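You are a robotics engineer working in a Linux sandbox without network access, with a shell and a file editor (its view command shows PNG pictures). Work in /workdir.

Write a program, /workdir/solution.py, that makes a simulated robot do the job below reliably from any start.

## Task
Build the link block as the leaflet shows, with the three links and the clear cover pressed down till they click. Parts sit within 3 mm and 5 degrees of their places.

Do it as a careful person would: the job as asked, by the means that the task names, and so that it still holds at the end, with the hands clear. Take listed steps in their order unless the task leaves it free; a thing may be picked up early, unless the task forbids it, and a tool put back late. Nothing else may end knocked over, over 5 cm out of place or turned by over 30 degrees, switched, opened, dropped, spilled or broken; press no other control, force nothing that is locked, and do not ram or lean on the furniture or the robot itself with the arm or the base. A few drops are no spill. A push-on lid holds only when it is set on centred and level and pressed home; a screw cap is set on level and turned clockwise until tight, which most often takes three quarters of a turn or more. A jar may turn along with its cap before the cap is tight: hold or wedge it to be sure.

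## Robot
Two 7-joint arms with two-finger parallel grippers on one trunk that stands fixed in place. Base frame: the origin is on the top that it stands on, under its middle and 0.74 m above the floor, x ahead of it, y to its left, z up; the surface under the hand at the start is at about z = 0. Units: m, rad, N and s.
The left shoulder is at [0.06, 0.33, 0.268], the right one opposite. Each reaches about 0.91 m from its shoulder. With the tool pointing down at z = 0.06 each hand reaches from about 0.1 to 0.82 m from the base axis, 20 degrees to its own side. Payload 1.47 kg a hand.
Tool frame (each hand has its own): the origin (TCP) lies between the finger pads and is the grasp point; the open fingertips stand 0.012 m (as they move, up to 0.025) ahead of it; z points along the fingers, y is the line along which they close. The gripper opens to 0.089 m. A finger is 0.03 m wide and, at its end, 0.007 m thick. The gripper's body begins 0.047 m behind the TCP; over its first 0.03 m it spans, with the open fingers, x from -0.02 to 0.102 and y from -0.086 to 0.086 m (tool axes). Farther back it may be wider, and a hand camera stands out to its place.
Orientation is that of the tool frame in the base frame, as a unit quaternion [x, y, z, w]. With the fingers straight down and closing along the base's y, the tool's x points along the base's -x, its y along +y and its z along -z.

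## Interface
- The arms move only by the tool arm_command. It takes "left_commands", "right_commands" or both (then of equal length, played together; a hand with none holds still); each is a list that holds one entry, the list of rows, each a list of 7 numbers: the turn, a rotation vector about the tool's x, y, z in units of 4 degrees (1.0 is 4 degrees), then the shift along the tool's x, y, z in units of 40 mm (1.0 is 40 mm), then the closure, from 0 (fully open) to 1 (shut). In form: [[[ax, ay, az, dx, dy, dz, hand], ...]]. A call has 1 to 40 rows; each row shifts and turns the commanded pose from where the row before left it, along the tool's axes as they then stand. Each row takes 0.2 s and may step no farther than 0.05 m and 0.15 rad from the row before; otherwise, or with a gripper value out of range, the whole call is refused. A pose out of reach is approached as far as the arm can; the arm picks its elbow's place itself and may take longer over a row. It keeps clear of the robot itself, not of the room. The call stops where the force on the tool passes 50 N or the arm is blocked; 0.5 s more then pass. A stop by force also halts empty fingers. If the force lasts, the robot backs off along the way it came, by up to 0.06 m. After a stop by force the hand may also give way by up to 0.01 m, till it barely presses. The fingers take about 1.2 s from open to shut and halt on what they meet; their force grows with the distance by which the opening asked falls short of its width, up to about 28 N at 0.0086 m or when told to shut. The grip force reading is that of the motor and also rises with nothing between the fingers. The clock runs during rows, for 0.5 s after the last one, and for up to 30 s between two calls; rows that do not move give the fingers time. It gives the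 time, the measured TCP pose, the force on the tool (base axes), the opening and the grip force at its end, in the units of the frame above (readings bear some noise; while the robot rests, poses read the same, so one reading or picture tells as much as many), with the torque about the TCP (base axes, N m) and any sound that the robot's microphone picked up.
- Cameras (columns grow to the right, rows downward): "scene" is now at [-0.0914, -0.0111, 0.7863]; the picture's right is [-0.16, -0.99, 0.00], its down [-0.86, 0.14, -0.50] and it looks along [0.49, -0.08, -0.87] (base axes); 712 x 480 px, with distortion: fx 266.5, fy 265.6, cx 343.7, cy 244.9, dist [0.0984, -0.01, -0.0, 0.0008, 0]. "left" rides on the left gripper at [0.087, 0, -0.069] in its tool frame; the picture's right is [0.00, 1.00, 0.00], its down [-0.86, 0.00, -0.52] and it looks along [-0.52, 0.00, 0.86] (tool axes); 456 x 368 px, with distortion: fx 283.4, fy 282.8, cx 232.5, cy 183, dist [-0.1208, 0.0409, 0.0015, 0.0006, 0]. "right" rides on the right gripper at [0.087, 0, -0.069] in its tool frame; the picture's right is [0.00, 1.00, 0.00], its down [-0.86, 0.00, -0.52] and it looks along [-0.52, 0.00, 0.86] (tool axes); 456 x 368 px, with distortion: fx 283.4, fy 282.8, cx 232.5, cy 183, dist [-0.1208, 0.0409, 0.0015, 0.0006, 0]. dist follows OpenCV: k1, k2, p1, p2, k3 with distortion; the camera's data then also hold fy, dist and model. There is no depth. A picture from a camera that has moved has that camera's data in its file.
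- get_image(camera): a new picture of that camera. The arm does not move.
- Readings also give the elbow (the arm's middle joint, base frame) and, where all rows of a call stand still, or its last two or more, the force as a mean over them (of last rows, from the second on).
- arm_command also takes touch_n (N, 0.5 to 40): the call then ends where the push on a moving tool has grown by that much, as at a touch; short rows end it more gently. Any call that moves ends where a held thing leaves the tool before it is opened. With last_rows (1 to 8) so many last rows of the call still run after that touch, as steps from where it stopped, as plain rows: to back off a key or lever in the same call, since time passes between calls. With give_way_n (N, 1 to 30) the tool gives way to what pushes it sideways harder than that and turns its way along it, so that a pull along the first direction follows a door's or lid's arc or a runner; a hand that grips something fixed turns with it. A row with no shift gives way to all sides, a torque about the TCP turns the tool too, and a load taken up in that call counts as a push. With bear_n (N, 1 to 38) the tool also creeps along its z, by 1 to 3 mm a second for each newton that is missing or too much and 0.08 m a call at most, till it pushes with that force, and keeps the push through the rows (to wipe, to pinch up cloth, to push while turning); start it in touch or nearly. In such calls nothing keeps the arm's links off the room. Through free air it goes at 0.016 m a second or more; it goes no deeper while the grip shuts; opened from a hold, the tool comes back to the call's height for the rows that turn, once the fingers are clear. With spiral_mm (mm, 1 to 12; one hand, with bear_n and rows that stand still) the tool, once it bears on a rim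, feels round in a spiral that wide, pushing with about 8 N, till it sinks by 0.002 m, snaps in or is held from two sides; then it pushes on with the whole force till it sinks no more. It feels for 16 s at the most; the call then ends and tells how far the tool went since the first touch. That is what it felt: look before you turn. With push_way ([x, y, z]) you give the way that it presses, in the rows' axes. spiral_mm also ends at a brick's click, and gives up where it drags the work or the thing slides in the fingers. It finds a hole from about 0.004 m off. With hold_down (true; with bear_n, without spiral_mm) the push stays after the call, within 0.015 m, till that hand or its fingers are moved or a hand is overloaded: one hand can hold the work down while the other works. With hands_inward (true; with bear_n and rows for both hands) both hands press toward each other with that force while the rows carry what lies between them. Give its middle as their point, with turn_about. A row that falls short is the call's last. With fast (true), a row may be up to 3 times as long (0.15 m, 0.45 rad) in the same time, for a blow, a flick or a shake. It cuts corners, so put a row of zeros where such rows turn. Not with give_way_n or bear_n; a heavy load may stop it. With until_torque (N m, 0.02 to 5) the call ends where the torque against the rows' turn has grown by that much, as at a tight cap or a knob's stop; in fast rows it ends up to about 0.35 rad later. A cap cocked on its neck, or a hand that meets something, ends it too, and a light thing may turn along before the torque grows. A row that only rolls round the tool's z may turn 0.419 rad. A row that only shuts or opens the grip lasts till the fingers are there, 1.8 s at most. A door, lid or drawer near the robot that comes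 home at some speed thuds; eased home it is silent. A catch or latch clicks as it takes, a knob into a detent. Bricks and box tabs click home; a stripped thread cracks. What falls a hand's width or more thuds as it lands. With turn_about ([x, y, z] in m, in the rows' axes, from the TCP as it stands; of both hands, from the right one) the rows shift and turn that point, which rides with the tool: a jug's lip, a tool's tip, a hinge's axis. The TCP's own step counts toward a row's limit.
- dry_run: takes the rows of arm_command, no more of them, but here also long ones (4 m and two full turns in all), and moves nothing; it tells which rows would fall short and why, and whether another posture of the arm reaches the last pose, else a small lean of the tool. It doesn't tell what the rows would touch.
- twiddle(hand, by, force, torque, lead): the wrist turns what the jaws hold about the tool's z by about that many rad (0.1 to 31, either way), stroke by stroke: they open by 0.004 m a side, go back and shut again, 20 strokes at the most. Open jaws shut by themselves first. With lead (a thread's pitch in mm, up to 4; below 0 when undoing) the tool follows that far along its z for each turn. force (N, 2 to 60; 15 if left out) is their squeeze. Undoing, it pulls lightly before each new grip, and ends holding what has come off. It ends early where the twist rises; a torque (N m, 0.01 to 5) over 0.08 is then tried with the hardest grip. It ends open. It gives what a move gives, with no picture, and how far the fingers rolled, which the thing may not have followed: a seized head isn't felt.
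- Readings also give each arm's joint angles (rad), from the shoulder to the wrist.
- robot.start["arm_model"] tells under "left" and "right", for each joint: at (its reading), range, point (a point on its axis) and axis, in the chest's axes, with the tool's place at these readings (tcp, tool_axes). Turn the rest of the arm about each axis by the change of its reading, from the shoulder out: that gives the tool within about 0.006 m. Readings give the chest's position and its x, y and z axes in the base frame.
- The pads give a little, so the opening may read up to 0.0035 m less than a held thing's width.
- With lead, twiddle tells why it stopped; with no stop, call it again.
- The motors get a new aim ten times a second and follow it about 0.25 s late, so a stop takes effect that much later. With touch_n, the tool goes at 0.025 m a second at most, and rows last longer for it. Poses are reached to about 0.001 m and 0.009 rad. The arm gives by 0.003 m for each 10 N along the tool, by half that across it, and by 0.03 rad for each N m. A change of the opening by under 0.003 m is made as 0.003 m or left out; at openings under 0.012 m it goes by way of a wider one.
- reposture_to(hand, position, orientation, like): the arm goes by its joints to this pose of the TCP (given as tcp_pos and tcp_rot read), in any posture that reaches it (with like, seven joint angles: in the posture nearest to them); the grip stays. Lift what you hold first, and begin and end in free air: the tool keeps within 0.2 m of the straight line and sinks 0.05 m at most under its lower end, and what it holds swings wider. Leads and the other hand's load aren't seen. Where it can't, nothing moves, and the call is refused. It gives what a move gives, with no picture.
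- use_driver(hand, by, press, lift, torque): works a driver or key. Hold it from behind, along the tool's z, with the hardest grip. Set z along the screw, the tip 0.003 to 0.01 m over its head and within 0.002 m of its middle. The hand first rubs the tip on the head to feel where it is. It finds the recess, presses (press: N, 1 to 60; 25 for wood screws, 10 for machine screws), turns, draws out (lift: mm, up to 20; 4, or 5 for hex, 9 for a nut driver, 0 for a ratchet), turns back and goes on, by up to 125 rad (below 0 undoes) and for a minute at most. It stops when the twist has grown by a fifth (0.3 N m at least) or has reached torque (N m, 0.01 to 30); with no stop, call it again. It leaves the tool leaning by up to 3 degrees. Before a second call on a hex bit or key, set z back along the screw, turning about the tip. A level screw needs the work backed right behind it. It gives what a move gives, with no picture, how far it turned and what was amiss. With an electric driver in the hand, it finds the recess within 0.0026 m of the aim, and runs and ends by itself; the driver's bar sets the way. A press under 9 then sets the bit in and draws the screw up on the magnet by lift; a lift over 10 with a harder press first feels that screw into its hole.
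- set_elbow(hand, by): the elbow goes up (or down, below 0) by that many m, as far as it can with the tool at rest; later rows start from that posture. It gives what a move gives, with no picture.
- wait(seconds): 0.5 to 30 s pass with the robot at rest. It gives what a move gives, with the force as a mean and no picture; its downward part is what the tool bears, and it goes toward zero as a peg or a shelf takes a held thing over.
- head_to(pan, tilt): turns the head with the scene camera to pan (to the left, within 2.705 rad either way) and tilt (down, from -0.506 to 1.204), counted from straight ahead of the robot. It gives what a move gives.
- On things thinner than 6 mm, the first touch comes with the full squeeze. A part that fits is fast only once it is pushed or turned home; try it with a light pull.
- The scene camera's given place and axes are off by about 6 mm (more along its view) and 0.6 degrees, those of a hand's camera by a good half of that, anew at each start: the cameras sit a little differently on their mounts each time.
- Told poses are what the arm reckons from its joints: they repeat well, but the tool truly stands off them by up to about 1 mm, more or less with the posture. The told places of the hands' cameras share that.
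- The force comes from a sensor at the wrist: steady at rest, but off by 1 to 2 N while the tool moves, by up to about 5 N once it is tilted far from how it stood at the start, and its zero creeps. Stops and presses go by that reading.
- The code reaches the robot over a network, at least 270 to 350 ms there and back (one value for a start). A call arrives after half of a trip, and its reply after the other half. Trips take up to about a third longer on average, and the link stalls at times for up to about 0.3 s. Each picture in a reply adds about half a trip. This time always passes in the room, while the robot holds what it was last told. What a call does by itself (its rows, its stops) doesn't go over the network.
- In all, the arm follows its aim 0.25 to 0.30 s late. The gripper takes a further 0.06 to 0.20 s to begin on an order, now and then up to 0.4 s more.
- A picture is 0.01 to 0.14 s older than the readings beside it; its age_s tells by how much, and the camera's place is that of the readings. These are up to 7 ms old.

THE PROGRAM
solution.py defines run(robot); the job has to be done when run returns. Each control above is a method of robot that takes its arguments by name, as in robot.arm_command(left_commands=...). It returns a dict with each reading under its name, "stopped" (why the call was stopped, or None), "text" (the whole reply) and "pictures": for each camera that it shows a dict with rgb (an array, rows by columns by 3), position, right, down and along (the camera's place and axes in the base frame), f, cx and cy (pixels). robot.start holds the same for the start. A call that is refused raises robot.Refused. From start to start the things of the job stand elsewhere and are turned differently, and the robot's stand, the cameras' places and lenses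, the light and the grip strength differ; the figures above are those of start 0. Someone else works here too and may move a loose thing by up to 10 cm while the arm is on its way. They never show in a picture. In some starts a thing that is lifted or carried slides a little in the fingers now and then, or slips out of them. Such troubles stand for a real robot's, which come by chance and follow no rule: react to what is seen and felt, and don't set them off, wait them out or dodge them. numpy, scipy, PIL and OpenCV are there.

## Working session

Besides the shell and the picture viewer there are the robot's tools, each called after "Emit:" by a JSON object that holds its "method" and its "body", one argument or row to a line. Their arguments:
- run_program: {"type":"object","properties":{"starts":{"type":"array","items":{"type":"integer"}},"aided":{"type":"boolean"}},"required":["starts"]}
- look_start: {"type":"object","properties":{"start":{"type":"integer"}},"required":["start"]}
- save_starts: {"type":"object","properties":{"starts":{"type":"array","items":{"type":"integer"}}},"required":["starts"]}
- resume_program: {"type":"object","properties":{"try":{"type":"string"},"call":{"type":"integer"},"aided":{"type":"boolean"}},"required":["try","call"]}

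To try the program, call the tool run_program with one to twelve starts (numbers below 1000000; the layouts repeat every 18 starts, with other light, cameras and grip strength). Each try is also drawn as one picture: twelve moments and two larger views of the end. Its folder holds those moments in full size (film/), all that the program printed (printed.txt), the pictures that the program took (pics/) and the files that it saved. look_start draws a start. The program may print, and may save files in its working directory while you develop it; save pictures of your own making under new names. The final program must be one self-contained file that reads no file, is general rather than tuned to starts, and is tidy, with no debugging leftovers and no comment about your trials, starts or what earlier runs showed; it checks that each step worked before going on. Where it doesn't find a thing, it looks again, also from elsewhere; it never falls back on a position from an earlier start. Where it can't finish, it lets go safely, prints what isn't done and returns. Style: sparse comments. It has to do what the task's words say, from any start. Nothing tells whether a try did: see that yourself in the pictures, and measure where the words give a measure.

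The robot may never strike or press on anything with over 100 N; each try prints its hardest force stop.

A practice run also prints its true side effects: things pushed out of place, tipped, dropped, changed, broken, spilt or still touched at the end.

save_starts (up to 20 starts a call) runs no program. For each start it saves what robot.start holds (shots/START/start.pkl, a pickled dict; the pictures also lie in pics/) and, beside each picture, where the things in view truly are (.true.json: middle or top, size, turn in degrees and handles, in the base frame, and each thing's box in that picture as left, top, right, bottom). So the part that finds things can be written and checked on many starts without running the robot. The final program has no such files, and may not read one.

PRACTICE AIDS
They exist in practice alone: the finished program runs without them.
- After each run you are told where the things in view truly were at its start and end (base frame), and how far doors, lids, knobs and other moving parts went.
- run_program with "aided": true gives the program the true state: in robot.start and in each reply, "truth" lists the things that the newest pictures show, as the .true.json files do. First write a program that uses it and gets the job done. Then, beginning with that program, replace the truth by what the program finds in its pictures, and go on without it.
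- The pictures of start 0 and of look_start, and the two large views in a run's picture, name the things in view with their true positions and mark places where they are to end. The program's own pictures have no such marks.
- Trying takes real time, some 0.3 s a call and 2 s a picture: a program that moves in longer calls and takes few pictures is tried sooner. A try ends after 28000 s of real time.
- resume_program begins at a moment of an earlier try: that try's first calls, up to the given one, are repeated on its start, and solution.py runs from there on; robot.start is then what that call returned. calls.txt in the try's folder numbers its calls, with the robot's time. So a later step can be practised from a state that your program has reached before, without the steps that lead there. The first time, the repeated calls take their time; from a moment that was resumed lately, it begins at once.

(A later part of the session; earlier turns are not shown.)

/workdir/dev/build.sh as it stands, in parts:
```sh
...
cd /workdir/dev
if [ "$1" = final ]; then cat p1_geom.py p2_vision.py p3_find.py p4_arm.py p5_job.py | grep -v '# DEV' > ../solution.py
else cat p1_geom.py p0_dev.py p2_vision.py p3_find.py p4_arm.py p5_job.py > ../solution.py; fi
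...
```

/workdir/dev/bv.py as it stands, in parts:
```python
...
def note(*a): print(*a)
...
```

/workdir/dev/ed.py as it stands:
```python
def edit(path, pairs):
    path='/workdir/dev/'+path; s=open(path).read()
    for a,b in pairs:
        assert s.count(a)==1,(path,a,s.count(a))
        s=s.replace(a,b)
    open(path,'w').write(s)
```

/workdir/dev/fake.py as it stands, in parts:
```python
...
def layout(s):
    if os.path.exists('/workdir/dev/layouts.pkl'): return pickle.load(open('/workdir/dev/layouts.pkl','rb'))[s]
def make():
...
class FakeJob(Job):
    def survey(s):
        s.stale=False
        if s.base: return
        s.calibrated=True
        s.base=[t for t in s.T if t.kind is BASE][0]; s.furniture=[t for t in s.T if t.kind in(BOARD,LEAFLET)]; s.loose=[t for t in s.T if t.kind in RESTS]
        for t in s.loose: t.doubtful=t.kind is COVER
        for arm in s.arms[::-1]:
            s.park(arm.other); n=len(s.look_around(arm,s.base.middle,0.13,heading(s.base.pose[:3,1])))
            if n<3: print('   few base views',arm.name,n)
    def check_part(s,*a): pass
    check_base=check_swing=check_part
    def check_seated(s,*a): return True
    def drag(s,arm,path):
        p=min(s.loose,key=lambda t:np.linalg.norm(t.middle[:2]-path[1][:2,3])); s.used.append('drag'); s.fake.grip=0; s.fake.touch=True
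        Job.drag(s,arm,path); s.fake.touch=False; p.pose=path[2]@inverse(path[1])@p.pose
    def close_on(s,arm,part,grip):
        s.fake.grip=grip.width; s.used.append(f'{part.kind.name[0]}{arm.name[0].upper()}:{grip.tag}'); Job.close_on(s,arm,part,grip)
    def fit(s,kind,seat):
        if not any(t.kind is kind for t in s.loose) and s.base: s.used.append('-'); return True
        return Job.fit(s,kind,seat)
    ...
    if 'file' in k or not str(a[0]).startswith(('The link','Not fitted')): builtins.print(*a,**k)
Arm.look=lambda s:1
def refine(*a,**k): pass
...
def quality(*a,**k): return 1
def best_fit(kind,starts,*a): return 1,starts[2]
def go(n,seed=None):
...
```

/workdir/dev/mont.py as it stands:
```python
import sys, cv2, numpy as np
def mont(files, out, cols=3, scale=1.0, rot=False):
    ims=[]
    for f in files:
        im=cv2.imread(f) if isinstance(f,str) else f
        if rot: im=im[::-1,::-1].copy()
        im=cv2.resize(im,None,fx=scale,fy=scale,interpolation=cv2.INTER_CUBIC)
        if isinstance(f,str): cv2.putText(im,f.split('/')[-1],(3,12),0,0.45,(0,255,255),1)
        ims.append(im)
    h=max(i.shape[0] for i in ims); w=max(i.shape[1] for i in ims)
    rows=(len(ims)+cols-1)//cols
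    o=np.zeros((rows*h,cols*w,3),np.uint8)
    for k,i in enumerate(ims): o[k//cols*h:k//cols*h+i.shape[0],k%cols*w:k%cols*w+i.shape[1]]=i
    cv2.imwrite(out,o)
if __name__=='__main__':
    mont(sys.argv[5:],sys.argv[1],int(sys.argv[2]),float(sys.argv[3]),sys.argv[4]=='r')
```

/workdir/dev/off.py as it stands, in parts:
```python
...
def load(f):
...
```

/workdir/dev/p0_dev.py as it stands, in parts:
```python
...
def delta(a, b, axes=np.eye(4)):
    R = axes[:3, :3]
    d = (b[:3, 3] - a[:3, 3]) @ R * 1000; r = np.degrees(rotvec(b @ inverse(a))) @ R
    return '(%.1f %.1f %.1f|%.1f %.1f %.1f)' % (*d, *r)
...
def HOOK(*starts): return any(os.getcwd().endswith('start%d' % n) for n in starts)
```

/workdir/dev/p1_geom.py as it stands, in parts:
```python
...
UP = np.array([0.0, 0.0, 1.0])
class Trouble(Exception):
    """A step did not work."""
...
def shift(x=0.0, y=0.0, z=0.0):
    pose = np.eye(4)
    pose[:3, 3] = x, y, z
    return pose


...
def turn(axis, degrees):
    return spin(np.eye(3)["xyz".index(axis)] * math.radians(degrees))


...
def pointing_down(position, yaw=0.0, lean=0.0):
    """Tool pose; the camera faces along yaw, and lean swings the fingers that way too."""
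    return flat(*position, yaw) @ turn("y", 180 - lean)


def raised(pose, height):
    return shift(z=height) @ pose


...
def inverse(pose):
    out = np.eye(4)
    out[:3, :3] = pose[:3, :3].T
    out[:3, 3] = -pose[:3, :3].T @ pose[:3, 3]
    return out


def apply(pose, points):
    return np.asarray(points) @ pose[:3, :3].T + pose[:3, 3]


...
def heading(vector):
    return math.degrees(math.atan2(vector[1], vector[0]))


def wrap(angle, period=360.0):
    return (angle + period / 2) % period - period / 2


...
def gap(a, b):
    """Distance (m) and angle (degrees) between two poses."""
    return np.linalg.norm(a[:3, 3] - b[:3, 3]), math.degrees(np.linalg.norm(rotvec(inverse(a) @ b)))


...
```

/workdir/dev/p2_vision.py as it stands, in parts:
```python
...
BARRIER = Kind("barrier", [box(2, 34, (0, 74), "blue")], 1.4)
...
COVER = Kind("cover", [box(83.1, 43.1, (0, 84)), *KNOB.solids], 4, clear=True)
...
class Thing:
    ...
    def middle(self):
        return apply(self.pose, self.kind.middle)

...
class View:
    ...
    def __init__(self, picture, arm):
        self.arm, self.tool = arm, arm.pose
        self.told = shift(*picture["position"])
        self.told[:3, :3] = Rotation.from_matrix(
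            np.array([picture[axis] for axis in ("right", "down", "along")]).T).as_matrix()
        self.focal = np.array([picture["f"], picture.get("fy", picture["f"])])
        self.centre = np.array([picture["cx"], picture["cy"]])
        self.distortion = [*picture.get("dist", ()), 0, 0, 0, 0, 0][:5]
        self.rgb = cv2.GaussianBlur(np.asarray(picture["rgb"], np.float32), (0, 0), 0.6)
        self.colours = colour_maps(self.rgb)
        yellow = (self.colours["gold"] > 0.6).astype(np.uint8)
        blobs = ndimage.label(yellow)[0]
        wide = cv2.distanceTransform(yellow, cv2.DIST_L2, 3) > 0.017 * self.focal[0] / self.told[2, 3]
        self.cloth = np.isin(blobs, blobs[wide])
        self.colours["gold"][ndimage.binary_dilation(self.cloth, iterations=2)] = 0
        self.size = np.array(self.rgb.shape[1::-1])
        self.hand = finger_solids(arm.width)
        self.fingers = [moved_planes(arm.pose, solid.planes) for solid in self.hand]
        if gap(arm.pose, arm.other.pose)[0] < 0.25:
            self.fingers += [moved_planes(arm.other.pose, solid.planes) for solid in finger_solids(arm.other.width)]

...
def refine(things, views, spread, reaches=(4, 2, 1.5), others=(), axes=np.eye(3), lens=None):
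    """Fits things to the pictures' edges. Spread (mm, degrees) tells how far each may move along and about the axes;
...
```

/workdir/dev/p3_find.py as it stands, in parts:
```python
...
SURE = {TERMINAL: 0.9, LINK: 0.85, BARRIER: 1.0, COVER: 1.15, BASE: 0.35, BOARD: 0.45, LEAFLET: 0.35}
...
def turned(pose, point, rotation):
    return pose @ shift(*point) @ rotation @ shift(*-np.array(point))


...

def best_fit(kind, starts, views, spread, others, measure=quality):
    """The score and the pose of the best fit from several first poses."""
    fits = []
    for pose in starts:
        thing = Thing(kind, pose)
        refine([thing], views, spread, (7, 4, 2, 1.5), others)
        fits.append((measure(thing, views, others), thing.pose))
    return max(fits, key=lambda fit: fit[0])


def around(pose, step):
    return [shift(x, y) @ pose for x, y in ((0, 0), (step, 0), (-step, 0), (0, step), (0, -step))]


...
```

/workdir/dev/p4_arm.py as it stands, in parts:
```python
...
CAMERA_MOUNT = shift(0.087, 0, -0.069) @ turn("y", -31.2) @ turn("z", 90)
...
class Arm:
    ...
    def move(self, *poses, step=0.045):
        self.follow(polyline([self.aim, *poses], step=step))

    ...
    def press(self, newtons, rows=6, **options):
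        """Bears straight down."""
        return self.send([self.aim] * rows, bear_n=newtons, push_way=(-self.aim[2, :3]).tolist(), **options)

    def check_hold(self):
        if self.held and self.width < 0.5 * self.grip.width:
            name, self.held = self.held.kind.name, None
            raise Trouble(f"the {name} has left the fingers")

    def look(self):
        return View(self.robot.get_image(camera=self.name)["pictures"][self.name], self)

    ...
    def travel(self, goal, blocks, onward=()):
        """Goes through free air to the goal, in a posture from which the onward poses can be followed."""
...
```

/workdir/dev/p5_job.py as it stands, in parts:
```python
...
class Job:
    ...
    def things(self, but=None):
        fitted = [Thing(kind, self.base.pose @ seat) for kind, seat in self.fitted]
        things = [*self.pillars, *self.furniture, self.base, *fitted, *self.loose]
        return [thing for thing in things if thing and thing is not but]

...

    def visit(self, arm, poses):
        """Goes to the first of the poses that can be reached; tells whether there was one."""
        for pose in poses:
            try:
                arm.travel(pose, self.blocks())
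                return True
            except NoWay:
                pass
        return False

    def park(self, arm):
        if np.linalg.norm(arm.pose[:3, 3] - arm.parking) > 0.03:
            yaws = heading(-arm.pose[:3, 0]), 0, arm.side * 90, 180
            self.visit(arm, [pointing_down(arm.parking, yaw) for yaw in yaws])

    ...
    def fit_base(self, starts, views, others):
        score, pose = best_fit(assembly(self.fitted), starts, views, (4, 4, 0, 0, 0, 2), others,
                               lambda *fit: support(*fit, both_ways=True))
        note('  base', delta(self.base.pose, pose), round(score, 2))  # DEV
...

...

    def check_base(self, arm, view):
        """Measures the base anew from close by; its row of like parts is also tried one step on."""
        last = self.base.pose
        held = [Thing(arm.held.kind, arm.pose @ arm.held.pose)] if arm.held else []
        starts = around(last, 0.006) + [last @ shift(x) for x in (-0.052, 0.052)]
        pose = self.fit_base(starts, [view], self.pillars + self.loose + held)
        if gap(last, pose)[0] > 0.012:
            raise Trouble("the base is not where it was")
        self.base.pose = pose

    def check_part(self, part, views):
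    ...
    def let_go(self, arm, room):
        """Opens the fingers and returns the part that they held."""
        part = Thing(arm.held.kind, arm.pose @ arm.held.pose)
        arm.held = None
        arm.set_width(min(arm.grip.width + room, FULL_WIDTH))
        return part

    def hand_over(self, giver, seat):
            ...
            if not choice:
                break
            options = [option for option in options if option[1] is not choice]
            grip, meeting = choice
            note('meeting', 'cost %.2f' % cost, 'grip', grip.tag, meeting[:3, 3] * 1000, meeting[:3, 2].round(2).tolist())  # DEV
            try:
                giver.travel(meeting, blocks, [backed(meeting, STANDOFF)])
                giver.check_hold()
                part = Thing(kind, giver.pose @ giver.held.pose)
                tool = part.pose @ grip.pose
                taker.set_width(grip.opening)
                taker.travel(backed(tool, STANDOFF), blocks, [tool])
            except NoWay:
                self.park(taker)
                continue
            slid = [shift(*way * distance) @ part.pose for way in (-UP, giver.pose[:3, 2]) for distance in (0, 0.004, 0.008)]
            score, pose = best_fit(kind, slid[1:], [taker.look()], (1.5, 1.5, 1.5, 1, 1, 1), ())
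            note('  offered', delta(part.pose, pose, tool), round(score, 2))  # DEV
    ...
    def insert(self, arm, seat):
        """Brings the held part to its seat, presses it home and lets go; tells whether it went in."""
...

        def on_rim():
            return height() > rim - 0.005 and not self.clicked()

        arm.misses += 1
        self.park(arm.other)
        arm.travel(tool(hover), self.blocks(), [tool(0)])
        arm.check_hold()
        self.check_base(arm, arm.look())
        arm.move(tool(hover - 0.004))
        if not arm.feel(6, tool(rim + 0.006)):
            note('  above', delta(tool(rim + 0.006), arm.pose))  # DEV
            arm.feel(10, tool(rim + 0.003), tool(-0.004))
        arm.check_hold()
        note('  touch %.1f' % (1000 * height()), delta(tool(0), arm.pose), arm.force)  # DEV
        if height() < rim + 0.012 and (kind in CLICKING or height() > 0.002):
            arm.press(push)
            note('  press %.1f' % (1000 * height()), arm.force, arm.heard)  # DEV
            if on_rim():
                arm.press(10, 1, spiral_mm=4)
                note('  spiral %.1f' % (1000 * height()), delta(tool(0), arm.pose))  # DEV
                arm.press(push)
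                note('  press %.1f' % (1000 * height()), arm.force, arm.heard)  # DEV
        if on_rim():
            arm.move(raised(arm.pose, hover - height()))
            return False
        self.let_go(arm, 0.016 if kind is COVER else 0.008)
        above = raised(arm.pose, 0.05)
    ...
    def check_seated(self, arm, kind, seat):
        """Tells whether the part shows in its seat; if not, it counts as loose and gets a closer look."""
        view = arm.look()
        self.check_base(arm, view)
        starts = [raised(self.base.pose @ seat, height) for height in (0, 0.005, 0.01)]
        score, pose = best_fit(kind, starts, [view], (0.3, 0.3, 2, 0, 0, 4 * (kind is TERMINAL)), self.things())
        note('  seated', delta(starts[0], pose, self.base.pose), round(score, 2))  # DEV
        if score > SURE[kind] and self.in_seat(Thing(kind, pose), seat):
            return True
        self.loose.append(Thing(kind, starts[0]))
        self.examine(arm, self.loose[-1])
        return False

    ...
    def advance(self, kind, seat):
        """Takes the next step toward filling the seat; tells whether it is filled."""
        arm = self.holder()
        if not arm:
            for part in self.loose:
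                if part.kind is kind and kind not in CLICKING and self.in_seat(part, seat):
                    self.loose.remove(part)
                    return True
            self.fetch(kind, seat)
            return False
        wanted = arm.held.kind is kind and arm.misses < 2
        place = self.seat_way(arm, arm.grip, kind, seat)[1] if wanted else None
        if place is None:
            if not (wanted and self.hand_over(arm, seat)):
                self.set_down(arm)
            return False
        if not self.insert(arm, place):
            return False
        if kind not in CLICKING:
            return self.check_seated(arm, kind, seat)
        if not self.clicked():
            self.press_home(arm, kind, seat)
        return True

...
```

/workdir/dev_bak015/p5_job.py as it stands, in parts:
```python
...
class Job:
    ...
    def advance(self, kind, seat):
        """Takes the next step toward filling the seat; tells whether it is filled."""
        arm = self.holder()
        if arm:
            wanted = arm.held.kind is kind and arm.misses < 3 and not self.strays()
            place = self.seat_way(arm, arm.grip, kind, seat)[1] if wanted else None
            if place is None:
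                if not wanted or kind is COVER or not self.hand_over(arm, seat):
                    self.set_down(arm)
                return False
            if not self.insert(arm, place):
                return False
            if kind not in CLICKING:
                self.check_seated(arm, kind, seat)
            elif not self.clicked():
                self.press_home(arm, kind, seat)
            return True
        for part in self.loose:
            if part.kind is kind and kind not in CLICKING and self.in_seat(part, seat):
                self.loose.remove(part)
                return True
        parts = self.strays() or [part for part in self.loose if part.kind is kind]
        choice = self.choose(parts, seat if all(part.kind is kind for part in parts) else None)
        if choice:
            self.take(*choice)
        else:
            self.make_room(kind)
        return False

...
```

View /workdir/tmp/v.png

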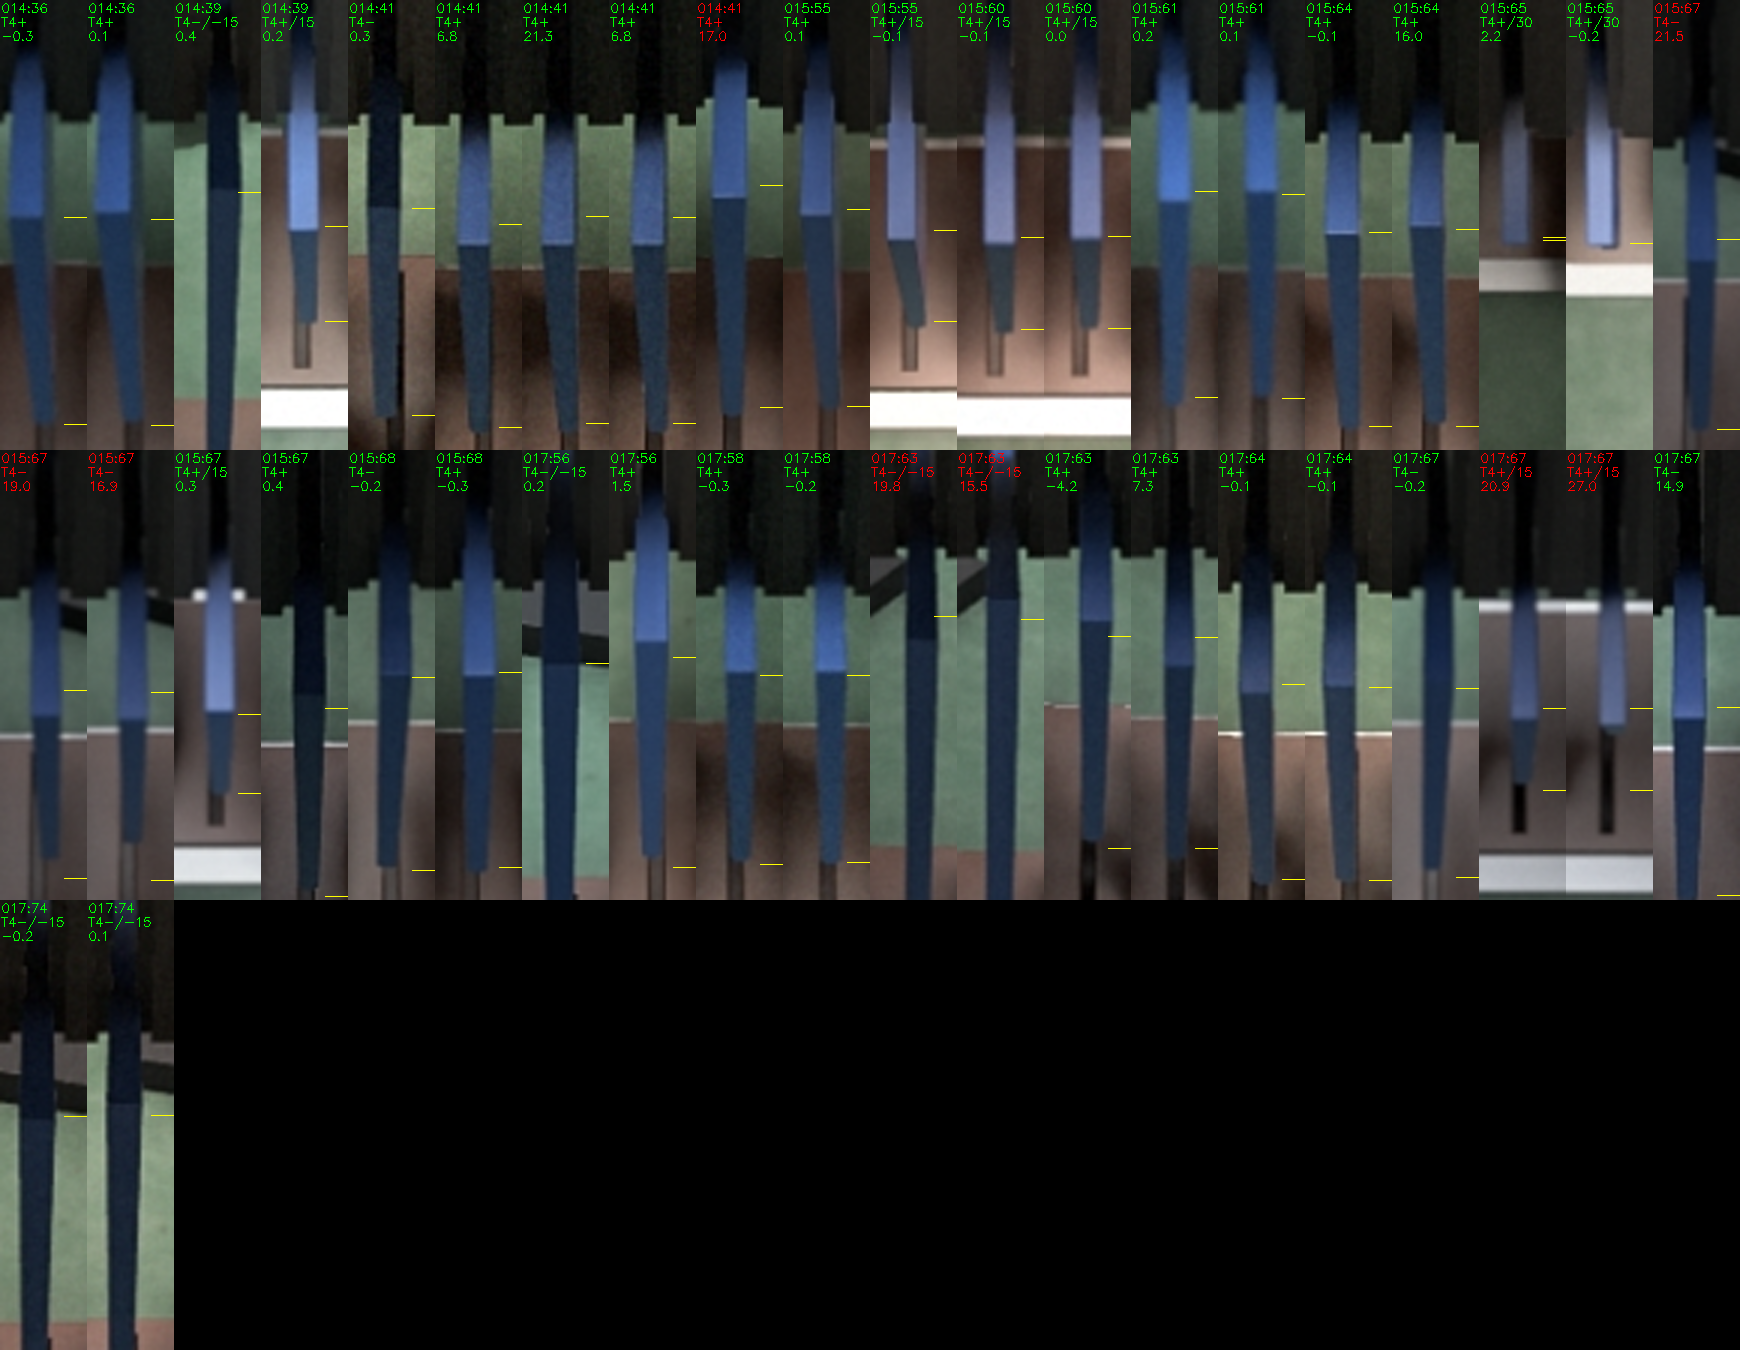

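```bash
cd /workdir && grep -n CAMERA_MOUNT dev/p*.py; cat > /tmp/e.py <<'EOF'
import sys; sys.path.insert(0,'/workdir/dev')
from ed import edit
edit('p2_vision.py',[("if gap(arm.pose, arm.other.pose)[0] < 0.25:","if gap(arm.pose, arm.other.pose)[0] < 0.35:")])
edit('p5_job.py',[
('''    def visit(self, arm, poses):
        """Goes to the first of the poses that can be reached; tells whether there was one."""
        for pose in poses:
            try:
                arm.travel(pose, self.blocks())
''','''    def visit(self, arm, poses):
        """Goes to the first of the poses that can be reached; tells whether there was one."""
        blocks = np.array([*self.blocks(), *(thing.block for thing in arm.other.load())])
        for pose in poses:
            try:
                arm.travel(pose, blocks)
'''),
('''    def check_base(self, arm, view):
        """Measures the base anew from close by; its row of like parts is also tried one step on."""
        last = self.base.pose
        held = [Thing(arm.held.kind, arm.pose @ arm.held.pose)] if arm.held else []
        starts = around(last, 0.006) + [last @ shift(x) for x in (-0.052, 0.052)]
        pose = self.fit_base(starts, [view], self.pillars + self.loose + held)
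        if gap(last, pose)[0] > 0.012:
            raise Trouble("the base is not where it was")
        self.base.pose = pose
''','''    def check_base(self, view):
        """Measures the base anew from close by; its row of like parts is also tried one step on."""
        last = self.base.pose
        starts = around(last, 0.006) + [last @ shift(x) for x in (-0.052, 0.052)]
        pose = self.fit_base(starts, [view], self.pillars + self.loose + view.arm.load() + view.arm.other.load())
        if gap(last, pose)[0] > 0.012:
            raise Trouble("the base is not where it was")
        self.base.pose = pose

    def check_load(self, arm):
        """Lets the other hand see from the side how the part that hangs over the base has slid between the fingers."""
        (part,), toward = arm.load(), heading(self.base.middle[:2] - arm.other.foot)
        options = []
        for side, skew, lean in itertools.product((0, 180), (0, -20, 20, -40, 40), (25, 5)):
            yaw = heading(arm.pose[:3, 1]) + side + skew
            pose = pointing_down((0, 0, 0), yaw, lean)
            pose = shift(*part.middle - 0.03 * UP - apply(pose @ CAMERA_MOUNT, 0.27 * Z)) @ pose
            options.append((abs(skew) + 0.2 * abs(wrap(yaw - toward)) - lean, pose))
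        options.sort(key=lambda option: option[0])
        if not self.visit(arm.other, [pose for _, pose in options]):
            return
        view, own = arm.other.look(), self.base.pose
        self.check_base(view)
        tool = self.base.pose @ inverse(own) @ arm.pose
        self.base.pose = own
        starts = [raised(turned(tool, 0.018 * Z, turn("y", angle)) @ arm.held.pose, -slide)
                  for angle in range(-24, 25, 6) for slide in (0, 0.006)]
        score, pose = best_fit(part.kind, starts, [view], (6, 0.2, 6, 0, 10, 0), self.things(), axes=tool[:3, :3])
        note('  load', delta(tool @ arm.held.pose, pose, tool), round(score, 2), round(wrap(heading(view.pose[:3, 2]) - heading(arm.pose[:3, 1]), 180)))  # DEV
        if score > SURE[part.kind]:
            arm.held.pose = inverse(tool) @ pose
'''),
('''        self.check_base(arm, arm.look())
        arm.move(tool(hover - 0.004))
''','''        self.check_base(arm.look())
        if kind is not COVER and (arm.misses > 1 or HOOK(*range(75, 90))):
            self.check_load(arm)
            self.park(arm.other)
        arm.move(tool(hover - 0.004))
'''),
("            if on_rim():\n                arm.press(10, 1, spiral_mm=4)","            if on_rim() and (kind is not BARRIER or arm.misses > 2):\n                arm.press(10, 1, spiral_mm=4)"),
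("        self.check_base(arm, view)\n        starts = [raised(self.base","        self.check_base(view)\n        starts = [raised(self.base"),
("        self.check_base(arm, arm.look())\n        part = Thing(kind, self.base.pose @ seat)","        self.check_base(arm.look())\n        part = Thing(kind, self.base.pose @ seat)"),
("arm.misses < 2","arm.misses < 3"),
("        part = Thing(arm.held.kind, arm.pose @ arm.held.pose)\n        arm.held = None","        (part,), arm.held = arm.load(), None"),
("                part = Thing(kind, giver.pose @ giver.held.pose)\n","                (part,) = giver.load()\n"),
])
edit('p4_arm.py',[('''    def check_hold(self):''','''    def load(self):
        """What the hand holds, placed in the room: a list of one thing or none."""
        return [Thing(self.held.kind, self.pose @ self.held.pose)] if self.held else []

    def check_hold(self):''')])
edit('p3_find.py',[("def best_fit(kind, starts, views, spread, others, measure=quality):","def best_fit(kind, starts, views, spread, others, measure=quality, axes=np.eye(3)):"),
("refine([thing], views, spread, (7, 4, 2, 1.5), others)","refine([thing], views, spread, (7, 4, 2, 1.5), others, axes)")])
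EOF
python /tmp/e.py && sh dev/build.sh
sed -i 's/    check_base=check_swing=check_part/    check_base=check_swing=check_part/; s/def best_fit(kind,starts,\*a): return 1,starts\[2\]/def best_fit(kind,starts,*a,**k): return (0 if k else 1),starts[2]/; s/^Arm.look=lambda s:1/import types\nArm.look=lambda s:types.SimpleNamespace(pose=s.pose@CAMERA_MOUNT,arm=s)\ndef HOOK(*a): return bool(os.environ.get("HOOK"))/' dev/fake.py
HOOK=1 sh dev/t2.sh dev/fake.py; cd tmp/fake; for n in $(seq 0 17); do echo $n $(grep -c 'touch.*(' notes$n.txt) $(grep '  load' notes$n.txt | awk '{print $NF}'); done
```

```text
dev/p4_arm.py:9:CAMERA_MOUNT = shift(0.087, 0, -0.069) @ turn("y", -31.2) @ turn("z", 90)
1840 ../solution.py
0 cpu 11 sim 506 swings 17 OK tL:S14+ lL:S62+ lR:S44+/15 cR:T27-/55 cR:T27+ []
2 cpu 134 sim 527 swings 4 OK lL:S62- drag cL:T27+/-45 cL:T27+ []
4 cpu 11 sim 498 swings 8 OK lL:S62- lL:S62+ cR:T27-/45 cR:T27+ []
6 cpu 108 sim 510 swings 9 OK lR:S62- cR:T27+/-45 cR:T27+ []
8 cpu 21 sim 536 swings 19 OK lL:S62+ lL:S62+ cR:T27+/-45 cR:T27+ []
10 cpu 17 sim 517 swings 11 OK lL:S44- cR:B2+/35 cR:T27-/55 cR:T27- []
12 cpu 9 sim 427 swings 12 OK cR:T27- []
14 cpu 125 sim 570 swings 11 OK lL:S62+/-30 lL:S44-/15 cR:B2+/45 cR:T27-/45 cR:T27+ []
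16 cpu 41 sim 530 swings 13 OK lR:S62+/15 lR:S62+/-15 cR:T27+/-45 cR:T27+ []
1 cpu 13 sim 496 swings 13 OK lL:S62+ lL:S44+ cR:T27-/45 cR:T27+ []
3 cpu 15 sim 504 swings 17 OK lL:S62+/-30 cR:B2-/-35 cR:T27+/-45 cR:T27+ []
5 cpu 12 sim 470 swings 11 OK lL:S62- cR:T27-/55 cR:T27+ []
7 cpu 189 sim 539 swings 8 OK lL:S62+ lL:S62+/15 cL:T27+/-45 cL:T27+ []
9 cpu 11 sim 493 swings 12 OK lL:B3-/-15 cR:T27-/45 cL:T27+ []
11 cpu 38 sim 473 swings 9 OK lL:S62- cR:T27+/-45 cR:T27- []
13 cpu 29 sim 510 swings 10 OK lL:S44+ cR:B2-/-35 cR:T27+/-55 cR:T27- []
15 cpu 10 sim 485 swings 7 OK lL:S62- lL:S44- cR:T27+/-45 cR:T27+ []
17 cpu 65 sim 516 swings 14 OK lL:S62+ cR:B2-/-35 cR:T27+/-55 cR:T27+ []
0 12 0 0 0 0 0 0 0 0 0 0 0
1 12 20 20 20 40 0 20 0 0 0 0
2 12 0 20 20 20 0 0 20 0 0 0
3 12 0 0 0 0 20 0 0 0 0 0 0
4 12 0 0 0 0 0 0 0 0 0 0 0
5 12 0 0 0 0 0 0 0 0 0 0 0
6 12 0 20 0 0 0 0 20 20 0 0
7 12 0 0 0 0 0 0 0 0 -20 0 -20
8 12 0 0 -20 0 0 0 0 0 0 -20 0
9 12 0 0 0 0 0 0 0 0 0 0 0
10 12 0 0 0 0 0 0 0 0 0 0 0
11 12 0 -20 20 0 -20 20 0 0
12 12 20 0 0 0 0 20 20 0 0 0 0
13 12 20 40 -40 40 0 0 40 40 0 0 0
14 12 20 20 0 0 0 0 0 0 0 -20 0
15 12 0 0 0 0 0 0 0 0 0 0 0
16 12 0 0 0 0 20 20 0 0 0 0 0
17 12 -40 0 0 -40 0 40 -40 0 -20 0
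```

Emit:
{"method": "run_program", "body": {
  "starts": [75,82,85,86]
}}

```text
start 75: the program ran to its end; ended at 948 s after 418 calls; force stops 0; side effects: none; picture: runs/018_start75/film.png
truly, at the start (base frame, m): link block base middle [0.253, -0.088, 0.014], turned -113.0 degrees; large fork terminal middle [0.212, 0.275, 0.029], turned 20.0 degrees; large fork terminal middle [0.161, 0.06, 0.025], turned 54.0 degrees; large fork terminal middle [0.344, 0.344, 0.025], turned -157.0 degrees; large fork terminal middle [0.167, 0.292, 0.025], turned -88.0 degrees; large fork terminal middle [0.395, 0.338, 0.025], turned 45.0 degrees; large fork terminal middle [0.266, 0.125, 0.029], turned -132.0 degrees; blue barrier middle [0.228, -0.324, 0.041], turned -90.0 degrees; blue barrier middle [0.228, -0.414, 0.041], turned -90.0 degrees; copper link middle [0.147, 0.236, 0.007], turned -178.0 degrees; copper link middle [0.336, 0.201, 0.022], turned -90.0 degrees; copper link middle [0.336, 0.126, 0.022], turned -90.0 degrees; clear cover middle [0.448, -0.299, 0.054], turned 115.0 degrees; link block leaflet middle [0.559, -0.031, 0.133], turned -91.0 degrees; black parts board middle [0.28, 0.2, 0.009], turned -90.0 degrees; black parts board middle [0.28, -0.37, 0.009], turned -90.0 degrees
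truly, at the end (base frame, m): link block base middle [0.253, -0.088, 0.014], turned -113.0 degrees; large fork terminal middle [0.233, -0.079, 0.037], turned -23.0 degrees; large fork terminal middle [0.294, -0.049, 0.037], turned 156.0 degrees; large fork terminal middle [0.212, -0.127, 0.037], turned -24.0 degrees; large fork terminal middle [0.254, -0.031, 0.037], turned -23.0 degrees; large fork terminal middle [0.253, -0.145, 0.037], turned 157.0 degrees; blue barrier middle [0.243, -0.112, 0.049], turned -113.0 degrees; blue barrier middle [0.264, -0.064, 0.049], turned -113.0 degrees; copper link middle [0.233, -0.136, 0.066], turned 67.0 degrees; copper link middle [0.274, -0.04, 0.066], turned -113.0 degrees; copper link middle [0.253, -0.088, 0.066], turned -114.0 degrees; clear cover middle [0.253, -0.088, 0.061], turned -113.0 degrees; duster middle [0.271, -0.634, 0.016], its own corners [[0.335, -0.704, 0.001], [0.371, -0.627, 0.009], [0.18, -0.589, 0.001], [0.21, -0.726, 0.001]], 28% lying open; black parts board middle [0.279, -0.37, 0.009], turned -90.0 degrees; door lever middle [0.722, 0.712, 0.281], turned to -0.0 degrees (shut 0.0, open 40.0)
truly, parts that move: door lever turns from 0 (shut) to 40 (open) degrees: -0 at the start, -0 to -0 on the way, -0 at the end
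link: the fingers did not close right on the link
The link block is built.

start 82: the program ran to its end; ended at 852 s after 381 calls; force stops 0; side effects: none; picture: runs/018_start82/film.png
truly, at the start (base frame, m): link block base middle [0.347, 0.018, 0.014], turned -49.0 degrees; large fork terminal middle [0.437, 0.159, 0.025], turned 2.0 degrees; large fork terminal middle [0.218, 0.263, 0.025], turned 35.0 degrees; large fork terminal middle [0.316, 0.3, 0.029], turned 109.0 degrees; large fork terminal middle [0.316, 0.225, 0.029], turned -132.0 degrees; blue barrier middle [0.315, -0.213, 0.041], turned -101.0 degrees; blue barrier middle [0.298, -0.302, 0.041], turned -101.0 degrees; copper link middle [0.419, 0.452, 0.007], turned 88.0 degrees; copper link middle [0.254, 0.166, 0.018], turned -95.0 degrees; copper link middle [0.386, 0.225, 0.022], turned -90.0 degrees; clear cover middle [0.442, -0.314, 0.062], turned 143.0 degrees; link block leaflet middle [0.612, 0.024, 0.133], turned -87.0 degrees; black parts board middle [0.357, -0.268, 0.009], turned -101.0 degrees; black parts board middle [0.33, 0.3, 0.009], turned -90.0 degrees
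truly, at the end (base frame, m): link block base middle [0.347, 0.018, 0.014], turned -49.0 degrees; large fork terminal middle [0.296, 0.043, 0.037], turned -139.0 degrees; large fork terminal middle [0.363, 0.033, 0.037], turned 41.0 degrees; large fork terminal middle [0.364, -0.036, 0.037], turned 41.0 degrees; large fork terminal middle [0.33, 0.004, 0.037], turned -139.0 degrees; large fork terminal middle [0.397, -0.007, 0.037], turned 41.0 degrees; large fork terminal middle [0.329, 0.072, 0.037], turned -139.0 degrees; blue barrier middle [0.33, 0.038, 0.049], turned 131.0 degrees; blue barrier middle [0.364, -0.001, 0.049], turned 131.0 degrees; copper link middle [0.347, 0.018, 0.066], turned -49.0 degrees; copper link middle [0.381, -0.021, 0.066], turned -49.0 degrees; copper link middle [0.312, 0.057, 0.066], turned -49.0 degrees; clear cover middle [0.347, 0.018, 0.061], turned -49.0 degrees; duster middle [0.321, -0.534, 0.016], its own corners [[0.385, -0.604, 0.001], [0.421, -0.527, 0.009], [0.233, -0.489, 0.001], [0.259, -0.626, 0.001]], 28% lying open; black parts board middle [0.329, 0.3, 0.009], turned -90.0 degrees; black parts board middle [0.356, -0.268, 0.009], turned -101.0 degrees
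link: the link is not where it was
The link block is built.

start 85: the program ran to its end; ended at 720 s after 331 calls; force stops 0; side effects: none; picture: runs/018_start85/film.png
truly, at the start (base frame, m): link block base middle [0.273, -0.194, 0.014], turned -156.0 degrees; large fork terminal middle [0.169, -0.004, 0.025], turned 64.0 degrees; large fork terminal middle [0.212, 0.1, 0.029], turned 21.0 degrees; large fork terminal middle [0.226, -0.044, 0.025], turned 72.0 degrees; large fork terminal middle [0.392, 0.151, 0.025], turned -11.0 degrees; large fork terminal middle [0.392, 0.113, 0.025], turned 94.0 degrees; large fork terminal middle [0.389, -0.02, 0.025], turned 63.0 degrees; blue barrier middle [0.258, -0.417, 0.041], turned -91.0 degrees; blue barrier middle [0.258, -0.507, 0.041], turned -91.0 degrees; copper link middle [0.336, 0.176, 0.022], turned -90.0 degrees; copper link middle [0.336, 0.1, 0.022], turned -90.0 degrees; copper link middle [0.384, 0.25, 0.007], turned 86.0 degrees; clear cover middle [0.384, -0.533, 0.062], turned 111.0 degrees; black parts board middle [0.31, -0.463, 0.009], turned -91.0 degrees; black parts board middle [0.28, 0.1, 0.009], turned -90.0 degrees; link block leaflet middle [0.549, -0.195, 0.133], turned -94.0 degrees
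truly, at the end (base frame, m): link block base middle [0.273, -0.194, 0.014], turned -156.0 degrees; large fork terminal middle [0.282, -0.214, 0.037], turned 114.0 degrees; large fork terminal middle [0.235, -0.236, 0.037], turned 114.0 degrees; large fork terminal middle [0.33, -0.193, 0.037], turned 114.0 degrees; large fork terminal middle [0.264, -0.174, 0.037], turned -66.0 degrees; large fork terminal middle [0.217, -0.196, 0.037], turned 114.0 degrees; large fork terminal middle [0.312, -0.153, 0.037], turned 114.0 degrees; blue barrier middle [0.249, -0.205, 0.049], turned 24.0 degrees; blue barrier middle [0.297, -0.184, 0.049], turned -156.0 degrees; copper link middle [0.321, -0.173, 0.066], turned -156.0 degrees; copper link middle [0.273, -0.194, 0.066], turned 24.0 degrees; copper link middle [0.226, -0.216, 0.066], turned 23.0 degrees; clear cover middle [0.273, -0.194, 0.061], turned 24.0 degrees; black parts board middle [0.31, -0.463, 0.009], turned -91.0 degrees; duster middle [0.271, -0.734, 0.017], its own corners [[0.335, -0.804, 0.001], [0.371, -0.727, 0.009], [0.181, -0.689, 0.001], [0.21, -0.826, 0.001]], 27% lying open; door lever middle [0.722, 0.612, 0.281], turned to -0.0 degrees (shut 0.0, open 40.0)
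truly, parts that move: door lever turns from 0 (shut) to 40 (open) degrees: -0 at the start, -0 to -0 on the way, -0 at the end
The link block is built.

start 86: the program ran to its end; ended at 1058 s after 411 calls; force stops 0; side effects: none; picture: runs/018_start86/film.png
truly, at the start (base frame, m): link block base middle [0.306, -0.051, 0.014], turned -167.0 degrees; large fork terminal middle [0.262, 0.275, 0.029], turned 20.0 degrees; large fork terminal middle [0.442, 0.34, 0.025], turned -60.0 degrees; large fork terminal middle [0.219, 0.123, 0.025], turned -101.0 degrees; large fork terminal middle [0.22, 0.166, 0.025], turned -145.0 degrees; large fork terminal middle [0.341, 0.059, 0.025], turned 41.0 degrees; large fork terminal middle [0.443, 0.106, 0.025], turned 177.0 degrees; blue barrier middle [0.312, -0.35, 0.041], turned -93.0 degrees; blue barrier middle [0.308, -0.44, 0.041], turned -93.0 degrees; copper link middle [0.186, 0.384, 0.007], turned -115.0 degrees; copper link middle [0.454, 0.227, 0.007], turned 6.0 degrees; copper link middle [0.386, 0.126, 0.022], turned -90.0 degrees; clear cover middle [0.412, -0.362, 0.062], turned -78.0 degrees; black parts board middle [0.33, 0.2, 0.009], turned -90.0 degrees; link block leaflet middle [0.57, -0.026, 0.133], turned -90.0 degrees; black parts board middle [0.362, -0.399, 0.009], turned -93.0 degrees
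truly, at the end (base frame, m): link block base middle [0.306, -0.051, 0.014], turned -167.0 degrees; large fork terminal middle [0.25, -0.041, 0.037], turned -77.0 degrees; large fork terminal middle [0.351, -0.018, 0.037], turned -77.0 degrees; large fork terminal middle [0.301, -0.029, 0.037], turned -77.0 degrees; large fork terminal middle [0.311, -0.072, 0.037], turned 103.0 degrees; large fork terminal middle [0.26, -0.084, 0.037], turned -77.0 degrees; blue barrier middle [0.281, -0.056, 0.049], turned -167.0 degrees; blue barrier middle [0.331, -0.045, 0.049], turned -167.0 degrees; copper link middle [0.255, -0.063, 0.066], turned 13.0 degrees; copper link middle [0.306, -0.051, 0.066], turned -167.0 degrees; copper link middle [0.356, -0.039, 0.066], turned -167.0 degrees; clear cover middle [0.306, -0.051, 0.061], turned 13.0 degrees; duster middle [0.321, -0.634, 0.017], its own corners [[0.385, -0.703, 0.001], [0.421, -0.627, 0.009], [0.231, -0.589, 0.001], [0.26, -0.726, 0.001]], 27% lying open; black parts board middle [0.361, -0.399, 0.009], turned -93.0 degrees
cover: no cover is seen that can be taken
The link block is built.
```

```bash
cd /workdir; for s in 75 82 85 86; do echo == $s; awk '/take /{k=$3" "$5} /meeting/{k=k">"$6} /  load/{l=$0; sub(/.*load /,"",l)} /  touch.*\(/{print k, "|", l, "|", $3; l=""} /spiral|TROUBLE/{print}' runs/018_start$s/notes.txt | cut -c1-150; done; awk '/take cover|examined cover/{f=1} f' runs/018_start86/notes.txt | cut -c1-200
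```

```text
== 75
terminal T16+ | (-0.7 0.0 -1.1|-0.0 -4.7 -0.0) 0.94 0 | 5.4
terminal T16+ | (-0.2 -0.0 -1.3|0.0 3.7 0.0) 0.98 0 | 1.2
terminal T16+ | (-0.3 0.0 4.3|0.0 2.6 0.0) 0.92 0 | 8.3
terminal T16+ | (-1.3 -0.0 -0.2|0.0 -3.9 -0.0) 0.98 0 | 2.2
terminal T16+/30 | (0.5 -0.0 -1.4|-0.0 1.6 -0.0) 0.98 20 | 1.4
terminal T14+/38 | (1.5 -0.0 0.3|0.0 0.2 -0.0) 1.21 0 | 0.6
link T14+ | (-0.8 0.0 0.9|0.0 -1.1 -0.0) 1.54 0 | 1.7
link T14+ | (-0.1 0.0 0.3|0.0 -0.3 0.0) 1.54 0 | 2.3
217/467 TROUBLE the fingers did not close right on the link
link S62->T14+/-15 | (0.8 0.0 -2.4|0.0 -0.1 -0.0) 1.53 0 | 1.5
barrier T4-/-15 | (-0.1 0.0 -2.3|0.0 -0.1 0.0) 1.47 0 | 2.0
barrier T4+/15 | (-0.6 -0.1 0.7|-0.0 0.3 -0.0) 1.62 1 | 0.3
cover T27- |  | 2.0
== 82
terminal T16+ | (0.3 -0.0 -0.8|-0.0 0.1 0.0) 1.02 0 | 0.5
terminal T16+ | (0.2 -0.0 3.7|0.0 0.4 -0.0) 1.0 0 | -3.3
terminal T16- | (0.4 -0.0 4.3|0.0 1.9 -0.0) 0.92 0 | -3.9
terminal T16-/15 | (0.1 -0.0 -2.5|-0.0 -1.2 0.0) 1.21 0 | 1.8
terminal T16+/30 | (-0.1 -0.0 -2.1|-0.0 -1.7 -0.0) 1.13 0 | 0.9
terminal T16+/30 | (0.3 -0.0 -1.8|0.0 -1.6 -0.0) 1.06 0 | 0.7
link T14- | (0.1 -0.1 -1.4|-0.0 -0.1 -0.0) 1.56 0 | 3.0
190/429 TROUBLE the link is not where it was
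link S44+>T14+ | (0.9 0.0 -1.1|-0.0 0.1 0.0) 1.47 0 | 2.2
link S44+>T14+ | (0.7 0.0 -3.2|-0.0 -0.0 -0.0) 1.6 0 | 1.8
barrier T4+ | (1.0 0.0 -1.1|0.0 -0.0 -0.0) 1.6 0 | 0.7
barrier T4+ | (0.2 0.0 -1.2|-0.0 -0.1 0.0) 1.61 0 | 0.7
cover T27+ |  | 2.2
== 85
terminal T16- | (1.1 0.0 -1.5|-0.0 2.6 -0.0) 1.02 20 | 1.3
terminal T16+ | (1.9 0.0 -1.3|-0.0 2.9 0.0) 1.04 40 | 1.2
terminal T16+ | (0.2 -0.0 -1.7|-0.0 -0.7 -0.0) 1.49 -40 | 13.3
terminal T16+ | (1.2 0.0 -0.5|-0.0 2.7 -0.0) 0.99 40 | 0.6
terminal T16+ | (-0.2 0.0 -1.2|-0.0 -0.7 0.0) 0.97 40 | 0.6
terminal T12- | (0.7 0.0 -1.3|-0.0 0.3 -0.0) 1.12 0 | 0.3
link T14+ | (0.2 0.0 -1.7|-0.0 -1.6 0.0) 1.42 40 | 2.6
link T14+ | (2.0 -0.0 -2.8|0.0 0.8 0.0) 1.33 40 | 3.4
link S62->T14+/15 | (1.8 0.0 -2.5|-0.0 -1.4 0.0) 1.51 0 | 2.4
barrier T4- | (0.8 0.1 -0.1|0.0 0.1 -0.0) 1.6 0 | 1.8
barrier T4+/15 | (2.2 0.1 -0.7|0.0 -0.3 -0.0) 1.51 1 | 18.2
cover T27+ |  | 1.5
== 86
terminal T16+ | (0.1 0.0 1.2|0.0 -0.2 -0.0) 1.21 0 | 13.7
terminal T16+ | (1.8 0.0 -0.5|-0.0 2.8 0.0) 0.99 20 | 0.4
terminal T16+ | (0.6 -0.0 -0.9|-0.0 1.3 0.0) 1.23 0 | 0.6
terminal T16+ | (0.2 0.0 -0.3|-0.0 0.5 -0.0) 1.21 0 | 0.4
terminal T16- | (-0.5 -0.0 1.0|0.0 0.0 -0.0) 1.23 0 | 0.9
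terminal T16-/-15 | (-0.8 -0.0 -1.4|-0.0 1.2 -0.0) 1.0 39 | 1.2
link T14+ | (1.2 0.1 -0.2|-0.0 1.4 -0.0) 1.5 20 | 1.9
link S44+>T14+ | (0.1 0.1 -0.3|0.0 0.1 -0.0) 1.44 0 | 2.3
link S44+/15>T14+ | (0.6 0.0 -3.0|0.0 -0.5 -0.0) 1.6 -1 | 3.6
barrier T4- | (0.7 -0.0 -0.4|0.0 0.0 0.0) 1.6 -20 | 0.6
barrier T4+ | (-0.9 -0.1 -3.0|0.0 0.4 -0.0) 1.57 0 | 17.9
345/902 TROUBLE no cover is seen that can be taken
cover T27- |  | 1.3
291/766   examined cover 3 1.51 ('(-0.0 0.4 -0.3|0.0 0.1 0.0)', [411.0, -362.0, 62.0], [-0.0, -1.0, 0.0])
291/766 take cover right B2-/45 [ 411. -362.   62.]
294/773   part (0.0 0.0 0.0|0.3 -0.0 -0.0) 1.48
297/779   grip w 2.9 (-0.0 -0.7 0.0|0.1 0.2 -0.1) [0.  0.8 0.1]
298/780 set down right [ 277.7 -453.1   68.1] [0.0, 0.7, -0.71]
300/786   touch 10.5
308/802   examined cover 3 0.95 ('(20.9 -26.1 -3.6|15.4 177.8 -0.8)', [390.0, -426.0, 57.0], [-0.03, 1.0, -0.01])
331/857   base (0.8 0.4 0.0|0.0 0.0 -0.1) 0.6
331/857 survey []
338/884   examined cover 3 0.8 ('(46.9 3.7 -40.0|1.2 -92.3 -1.2)', [271.0, 154.0, 73.0], [0.0, -0.04, 1.0])
345/902   examined cover 3 0.93 ('(33.1 43.1 44.7|90.7 -3.8 0.2)', [379.0, -322.0, 62.0], [0.0, -1.0, -0.01])
345/902 TROUBLE no cover is seen that can be taken
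368/954   base (-0.5 -0.0 0.0|0.0 0.0 -0.1) 0.58
368/954 survey []
374/984   examined cover 3 1.59 ('(-21.7 -127.9 1.3|0.5 1.0 167.8)', [365.0, -345.0, 62.0], [0.0, 1.0, -0.01])
374/984 take cover right T27-/45 [ 365. -345.   62.]
377/992   part (-0.1 -0.0 0.2|-0.0 -0.1 -0.0) 1.53
380/997   grip w 28.1 (0.1 0.4 -0.2|-0.3 0.0 -0.1) [-0.3  1.6  0.8]
382/998   swing (22.2 1.5 15.3|-1.4 16.5 -1.0) 0.69
382/998 set down right [ 357.3 -398.   134.8] [0.02, -0.48, -0.88]
384/1006   swing (14.5 0.4 6.7|1.9 10.1 0.5) 0.62
384/1006 set down right [ 361.7 -402.6  134.9] [-0.01, -0.32, -0.95]
386/1011   touch 1.3
394/1024   examined cover 3 1.39 ('(0.8 -0.5 0.8|-0.2 0.5 0.0)', [361.0, -399.0, 71.0], [-0.01, -0.0, 1.0])
394/1024 take cover right T27- [ 361. -399.   71.]
397/1028   part (0.1 -0.0 -0.1|-0.0 0.0 -0.0) 1.39
400/1034   grip w 27.1 (-0.5 -0.3 -0.1|0.2 0.1 0.1) [-0.1  1.1 -0.2]
403/1038   base (-0.7 -0.5 0.0|0.0 0.0 0.1) 0.5
405/1045   above (-0.6 0.5 0.0|0.0 -0.0 -0.1)
406/1048   touch 1.3 (0.8 -0.1 1.3|-0.2 -0.0 -0.2) [-0.3  0.8 -2.1]
407/1050   press -0.1 [-8.2 -6.7 20.4] snap
```

```bash
cd /workdir && sed -n 296,309p runs/018_start86/log.txt | cut -c1-220; python dev/rp.py 018_start86 "[294,304,306,308]+list(range(320,332))" 3 1
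```

```text
296 arm_command {'right_commands': '7 rows sum [0.05, -0.02, -0.08, 0.02, -0.01, 0.87] c=0.79', 'touch_n': 7} t=777.2 [ 480.6 -430.5   68.2] q[0.17, 0.73, -0.35, 1.58, -0.04, 1.6, -0.39] w=18.7 F[-0.2  0.7  0. ] 
297 arm_command {'right_commands': '1 rows sum [0.0, 0.0, 0.0, 0.0, 0.0, 0.0] c=1.00'} t=778.8 [ 480.6 -430.3   68.3] q[0.17, 0.73, -0.35, 1.58, -0.04, 1.6, -0.39] w=2.9 F[0.  0.8 0.1] 
298 arm_command {'right_commands': '1 rows sum [0.0, 0.0, 0.0, -0.79, -0.01, -0.8] c=1.00'} t=780.1 [ 481.3 -431.1  113.1] q[0.18, 0.66, -0.36, 1.56, -0.06, 1.69, -0.39] w=3.2 F[-1.   0.7 -0.4] 
299 arm_command {'right_commands': '14 rows sum [15.19, 0.08, 20.62, -2.61, 2.95, 2.03] c=1.00'} t=784.0 [ 278.8 -453.2  109.2] q[-0.14, -0.03, -0.78, 2.52, 0.44, 1.33, 0.4] w=3.2 F[-0.2  0.5 -2.2] 
300 arm_command {'right_commands': '10 rows sum [0.11, 0.07, -0.04, 0.83, 0.02, 0.84] c=1.00', 'touch_n': 5} t=786.5 [ 277.6 -453.4   78.6] q[-0.14, 0.08, -0.77, 2.54, 0.52, 1.26, 0.3] w=2.9 F[ 0.2  0.2 -0.8] stopped in 
301 arm_command {'right_commands': '1 rows sum [0.0, 0.0, 0.0, 0.0, 0.0, 0.0] c=0.79'} t=788.0 [ 277.6 -453.5   78.6] q[-0.14, 0.08, -0.77, 2.54, 0.52, 1.27, 0.3] w=18.7 F[ 0.1  0.4 -0.4] 
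302 arm_command {'right_commands': '2 rows sum [0.0, 0.0, 0.0, 0.0, 0.0, -1.5] c=0.79'} t=789.2 [ 277.  -495.8  120.9] q[-0.19, 0.06, -0.81, 2.4, 0.44, 1.42, 0.33] w=18.7 F[ 0.   1.  -0.6] 
303 arm_command {'right_commands': '13 rows sum [7.08, 7.21, 22.43, -2.99, 0.66, -0.8] c=0.79'} t=794.6 [ 339.5 -398.1  200.3] q[-0.35, -0.63, 0.11, 2.68, 0.07, 1.09, 2.84] w=18.0 F[ 0.   0.5 -0.2] 
304 get_image {'camera': 'right'}  
305 arm_command {'right_commands': '12 rows sum [0.0, 0.0, -22.5, -0.49, -0.13, 0.0] c=0.79'} t=798.3 [ 359.3 -388.7  200.1] q[-0.01, -0.56, -0.17, 2.62, -0.1, 1.07, 1.46] w=18.0 F[ 0.   0.7 -0.3] 
306 get_image {'camera': 'right'}  
307 arm_command {'right_commands': '12 rows sum [-0.0, 0.0, -22.5, 0.47, -0.19, 0.0] c=0.79'} t=802.1 [ 380.4 -398.1  200.3] q[0.32, -0.52, -0.48, 2.55, -0.27, 1.08, 0.02] w=18.0 F[ 0.   0.7 -0.1] 
308 get_image {'camera': 'right'}  
309 arm_command {'right_commands': '5 rows sum [-0.0, -0.0, -0.06, -2.0, 4.28, -2.97] c=0.79'} t=806.0 [ 301.2 -569.2  319.7] q[0.16, -0.66, -0.68, 2.21, -0.4, 1.49, -0.38] w=18.0 F[-0.2  1.  -0.2] 
```

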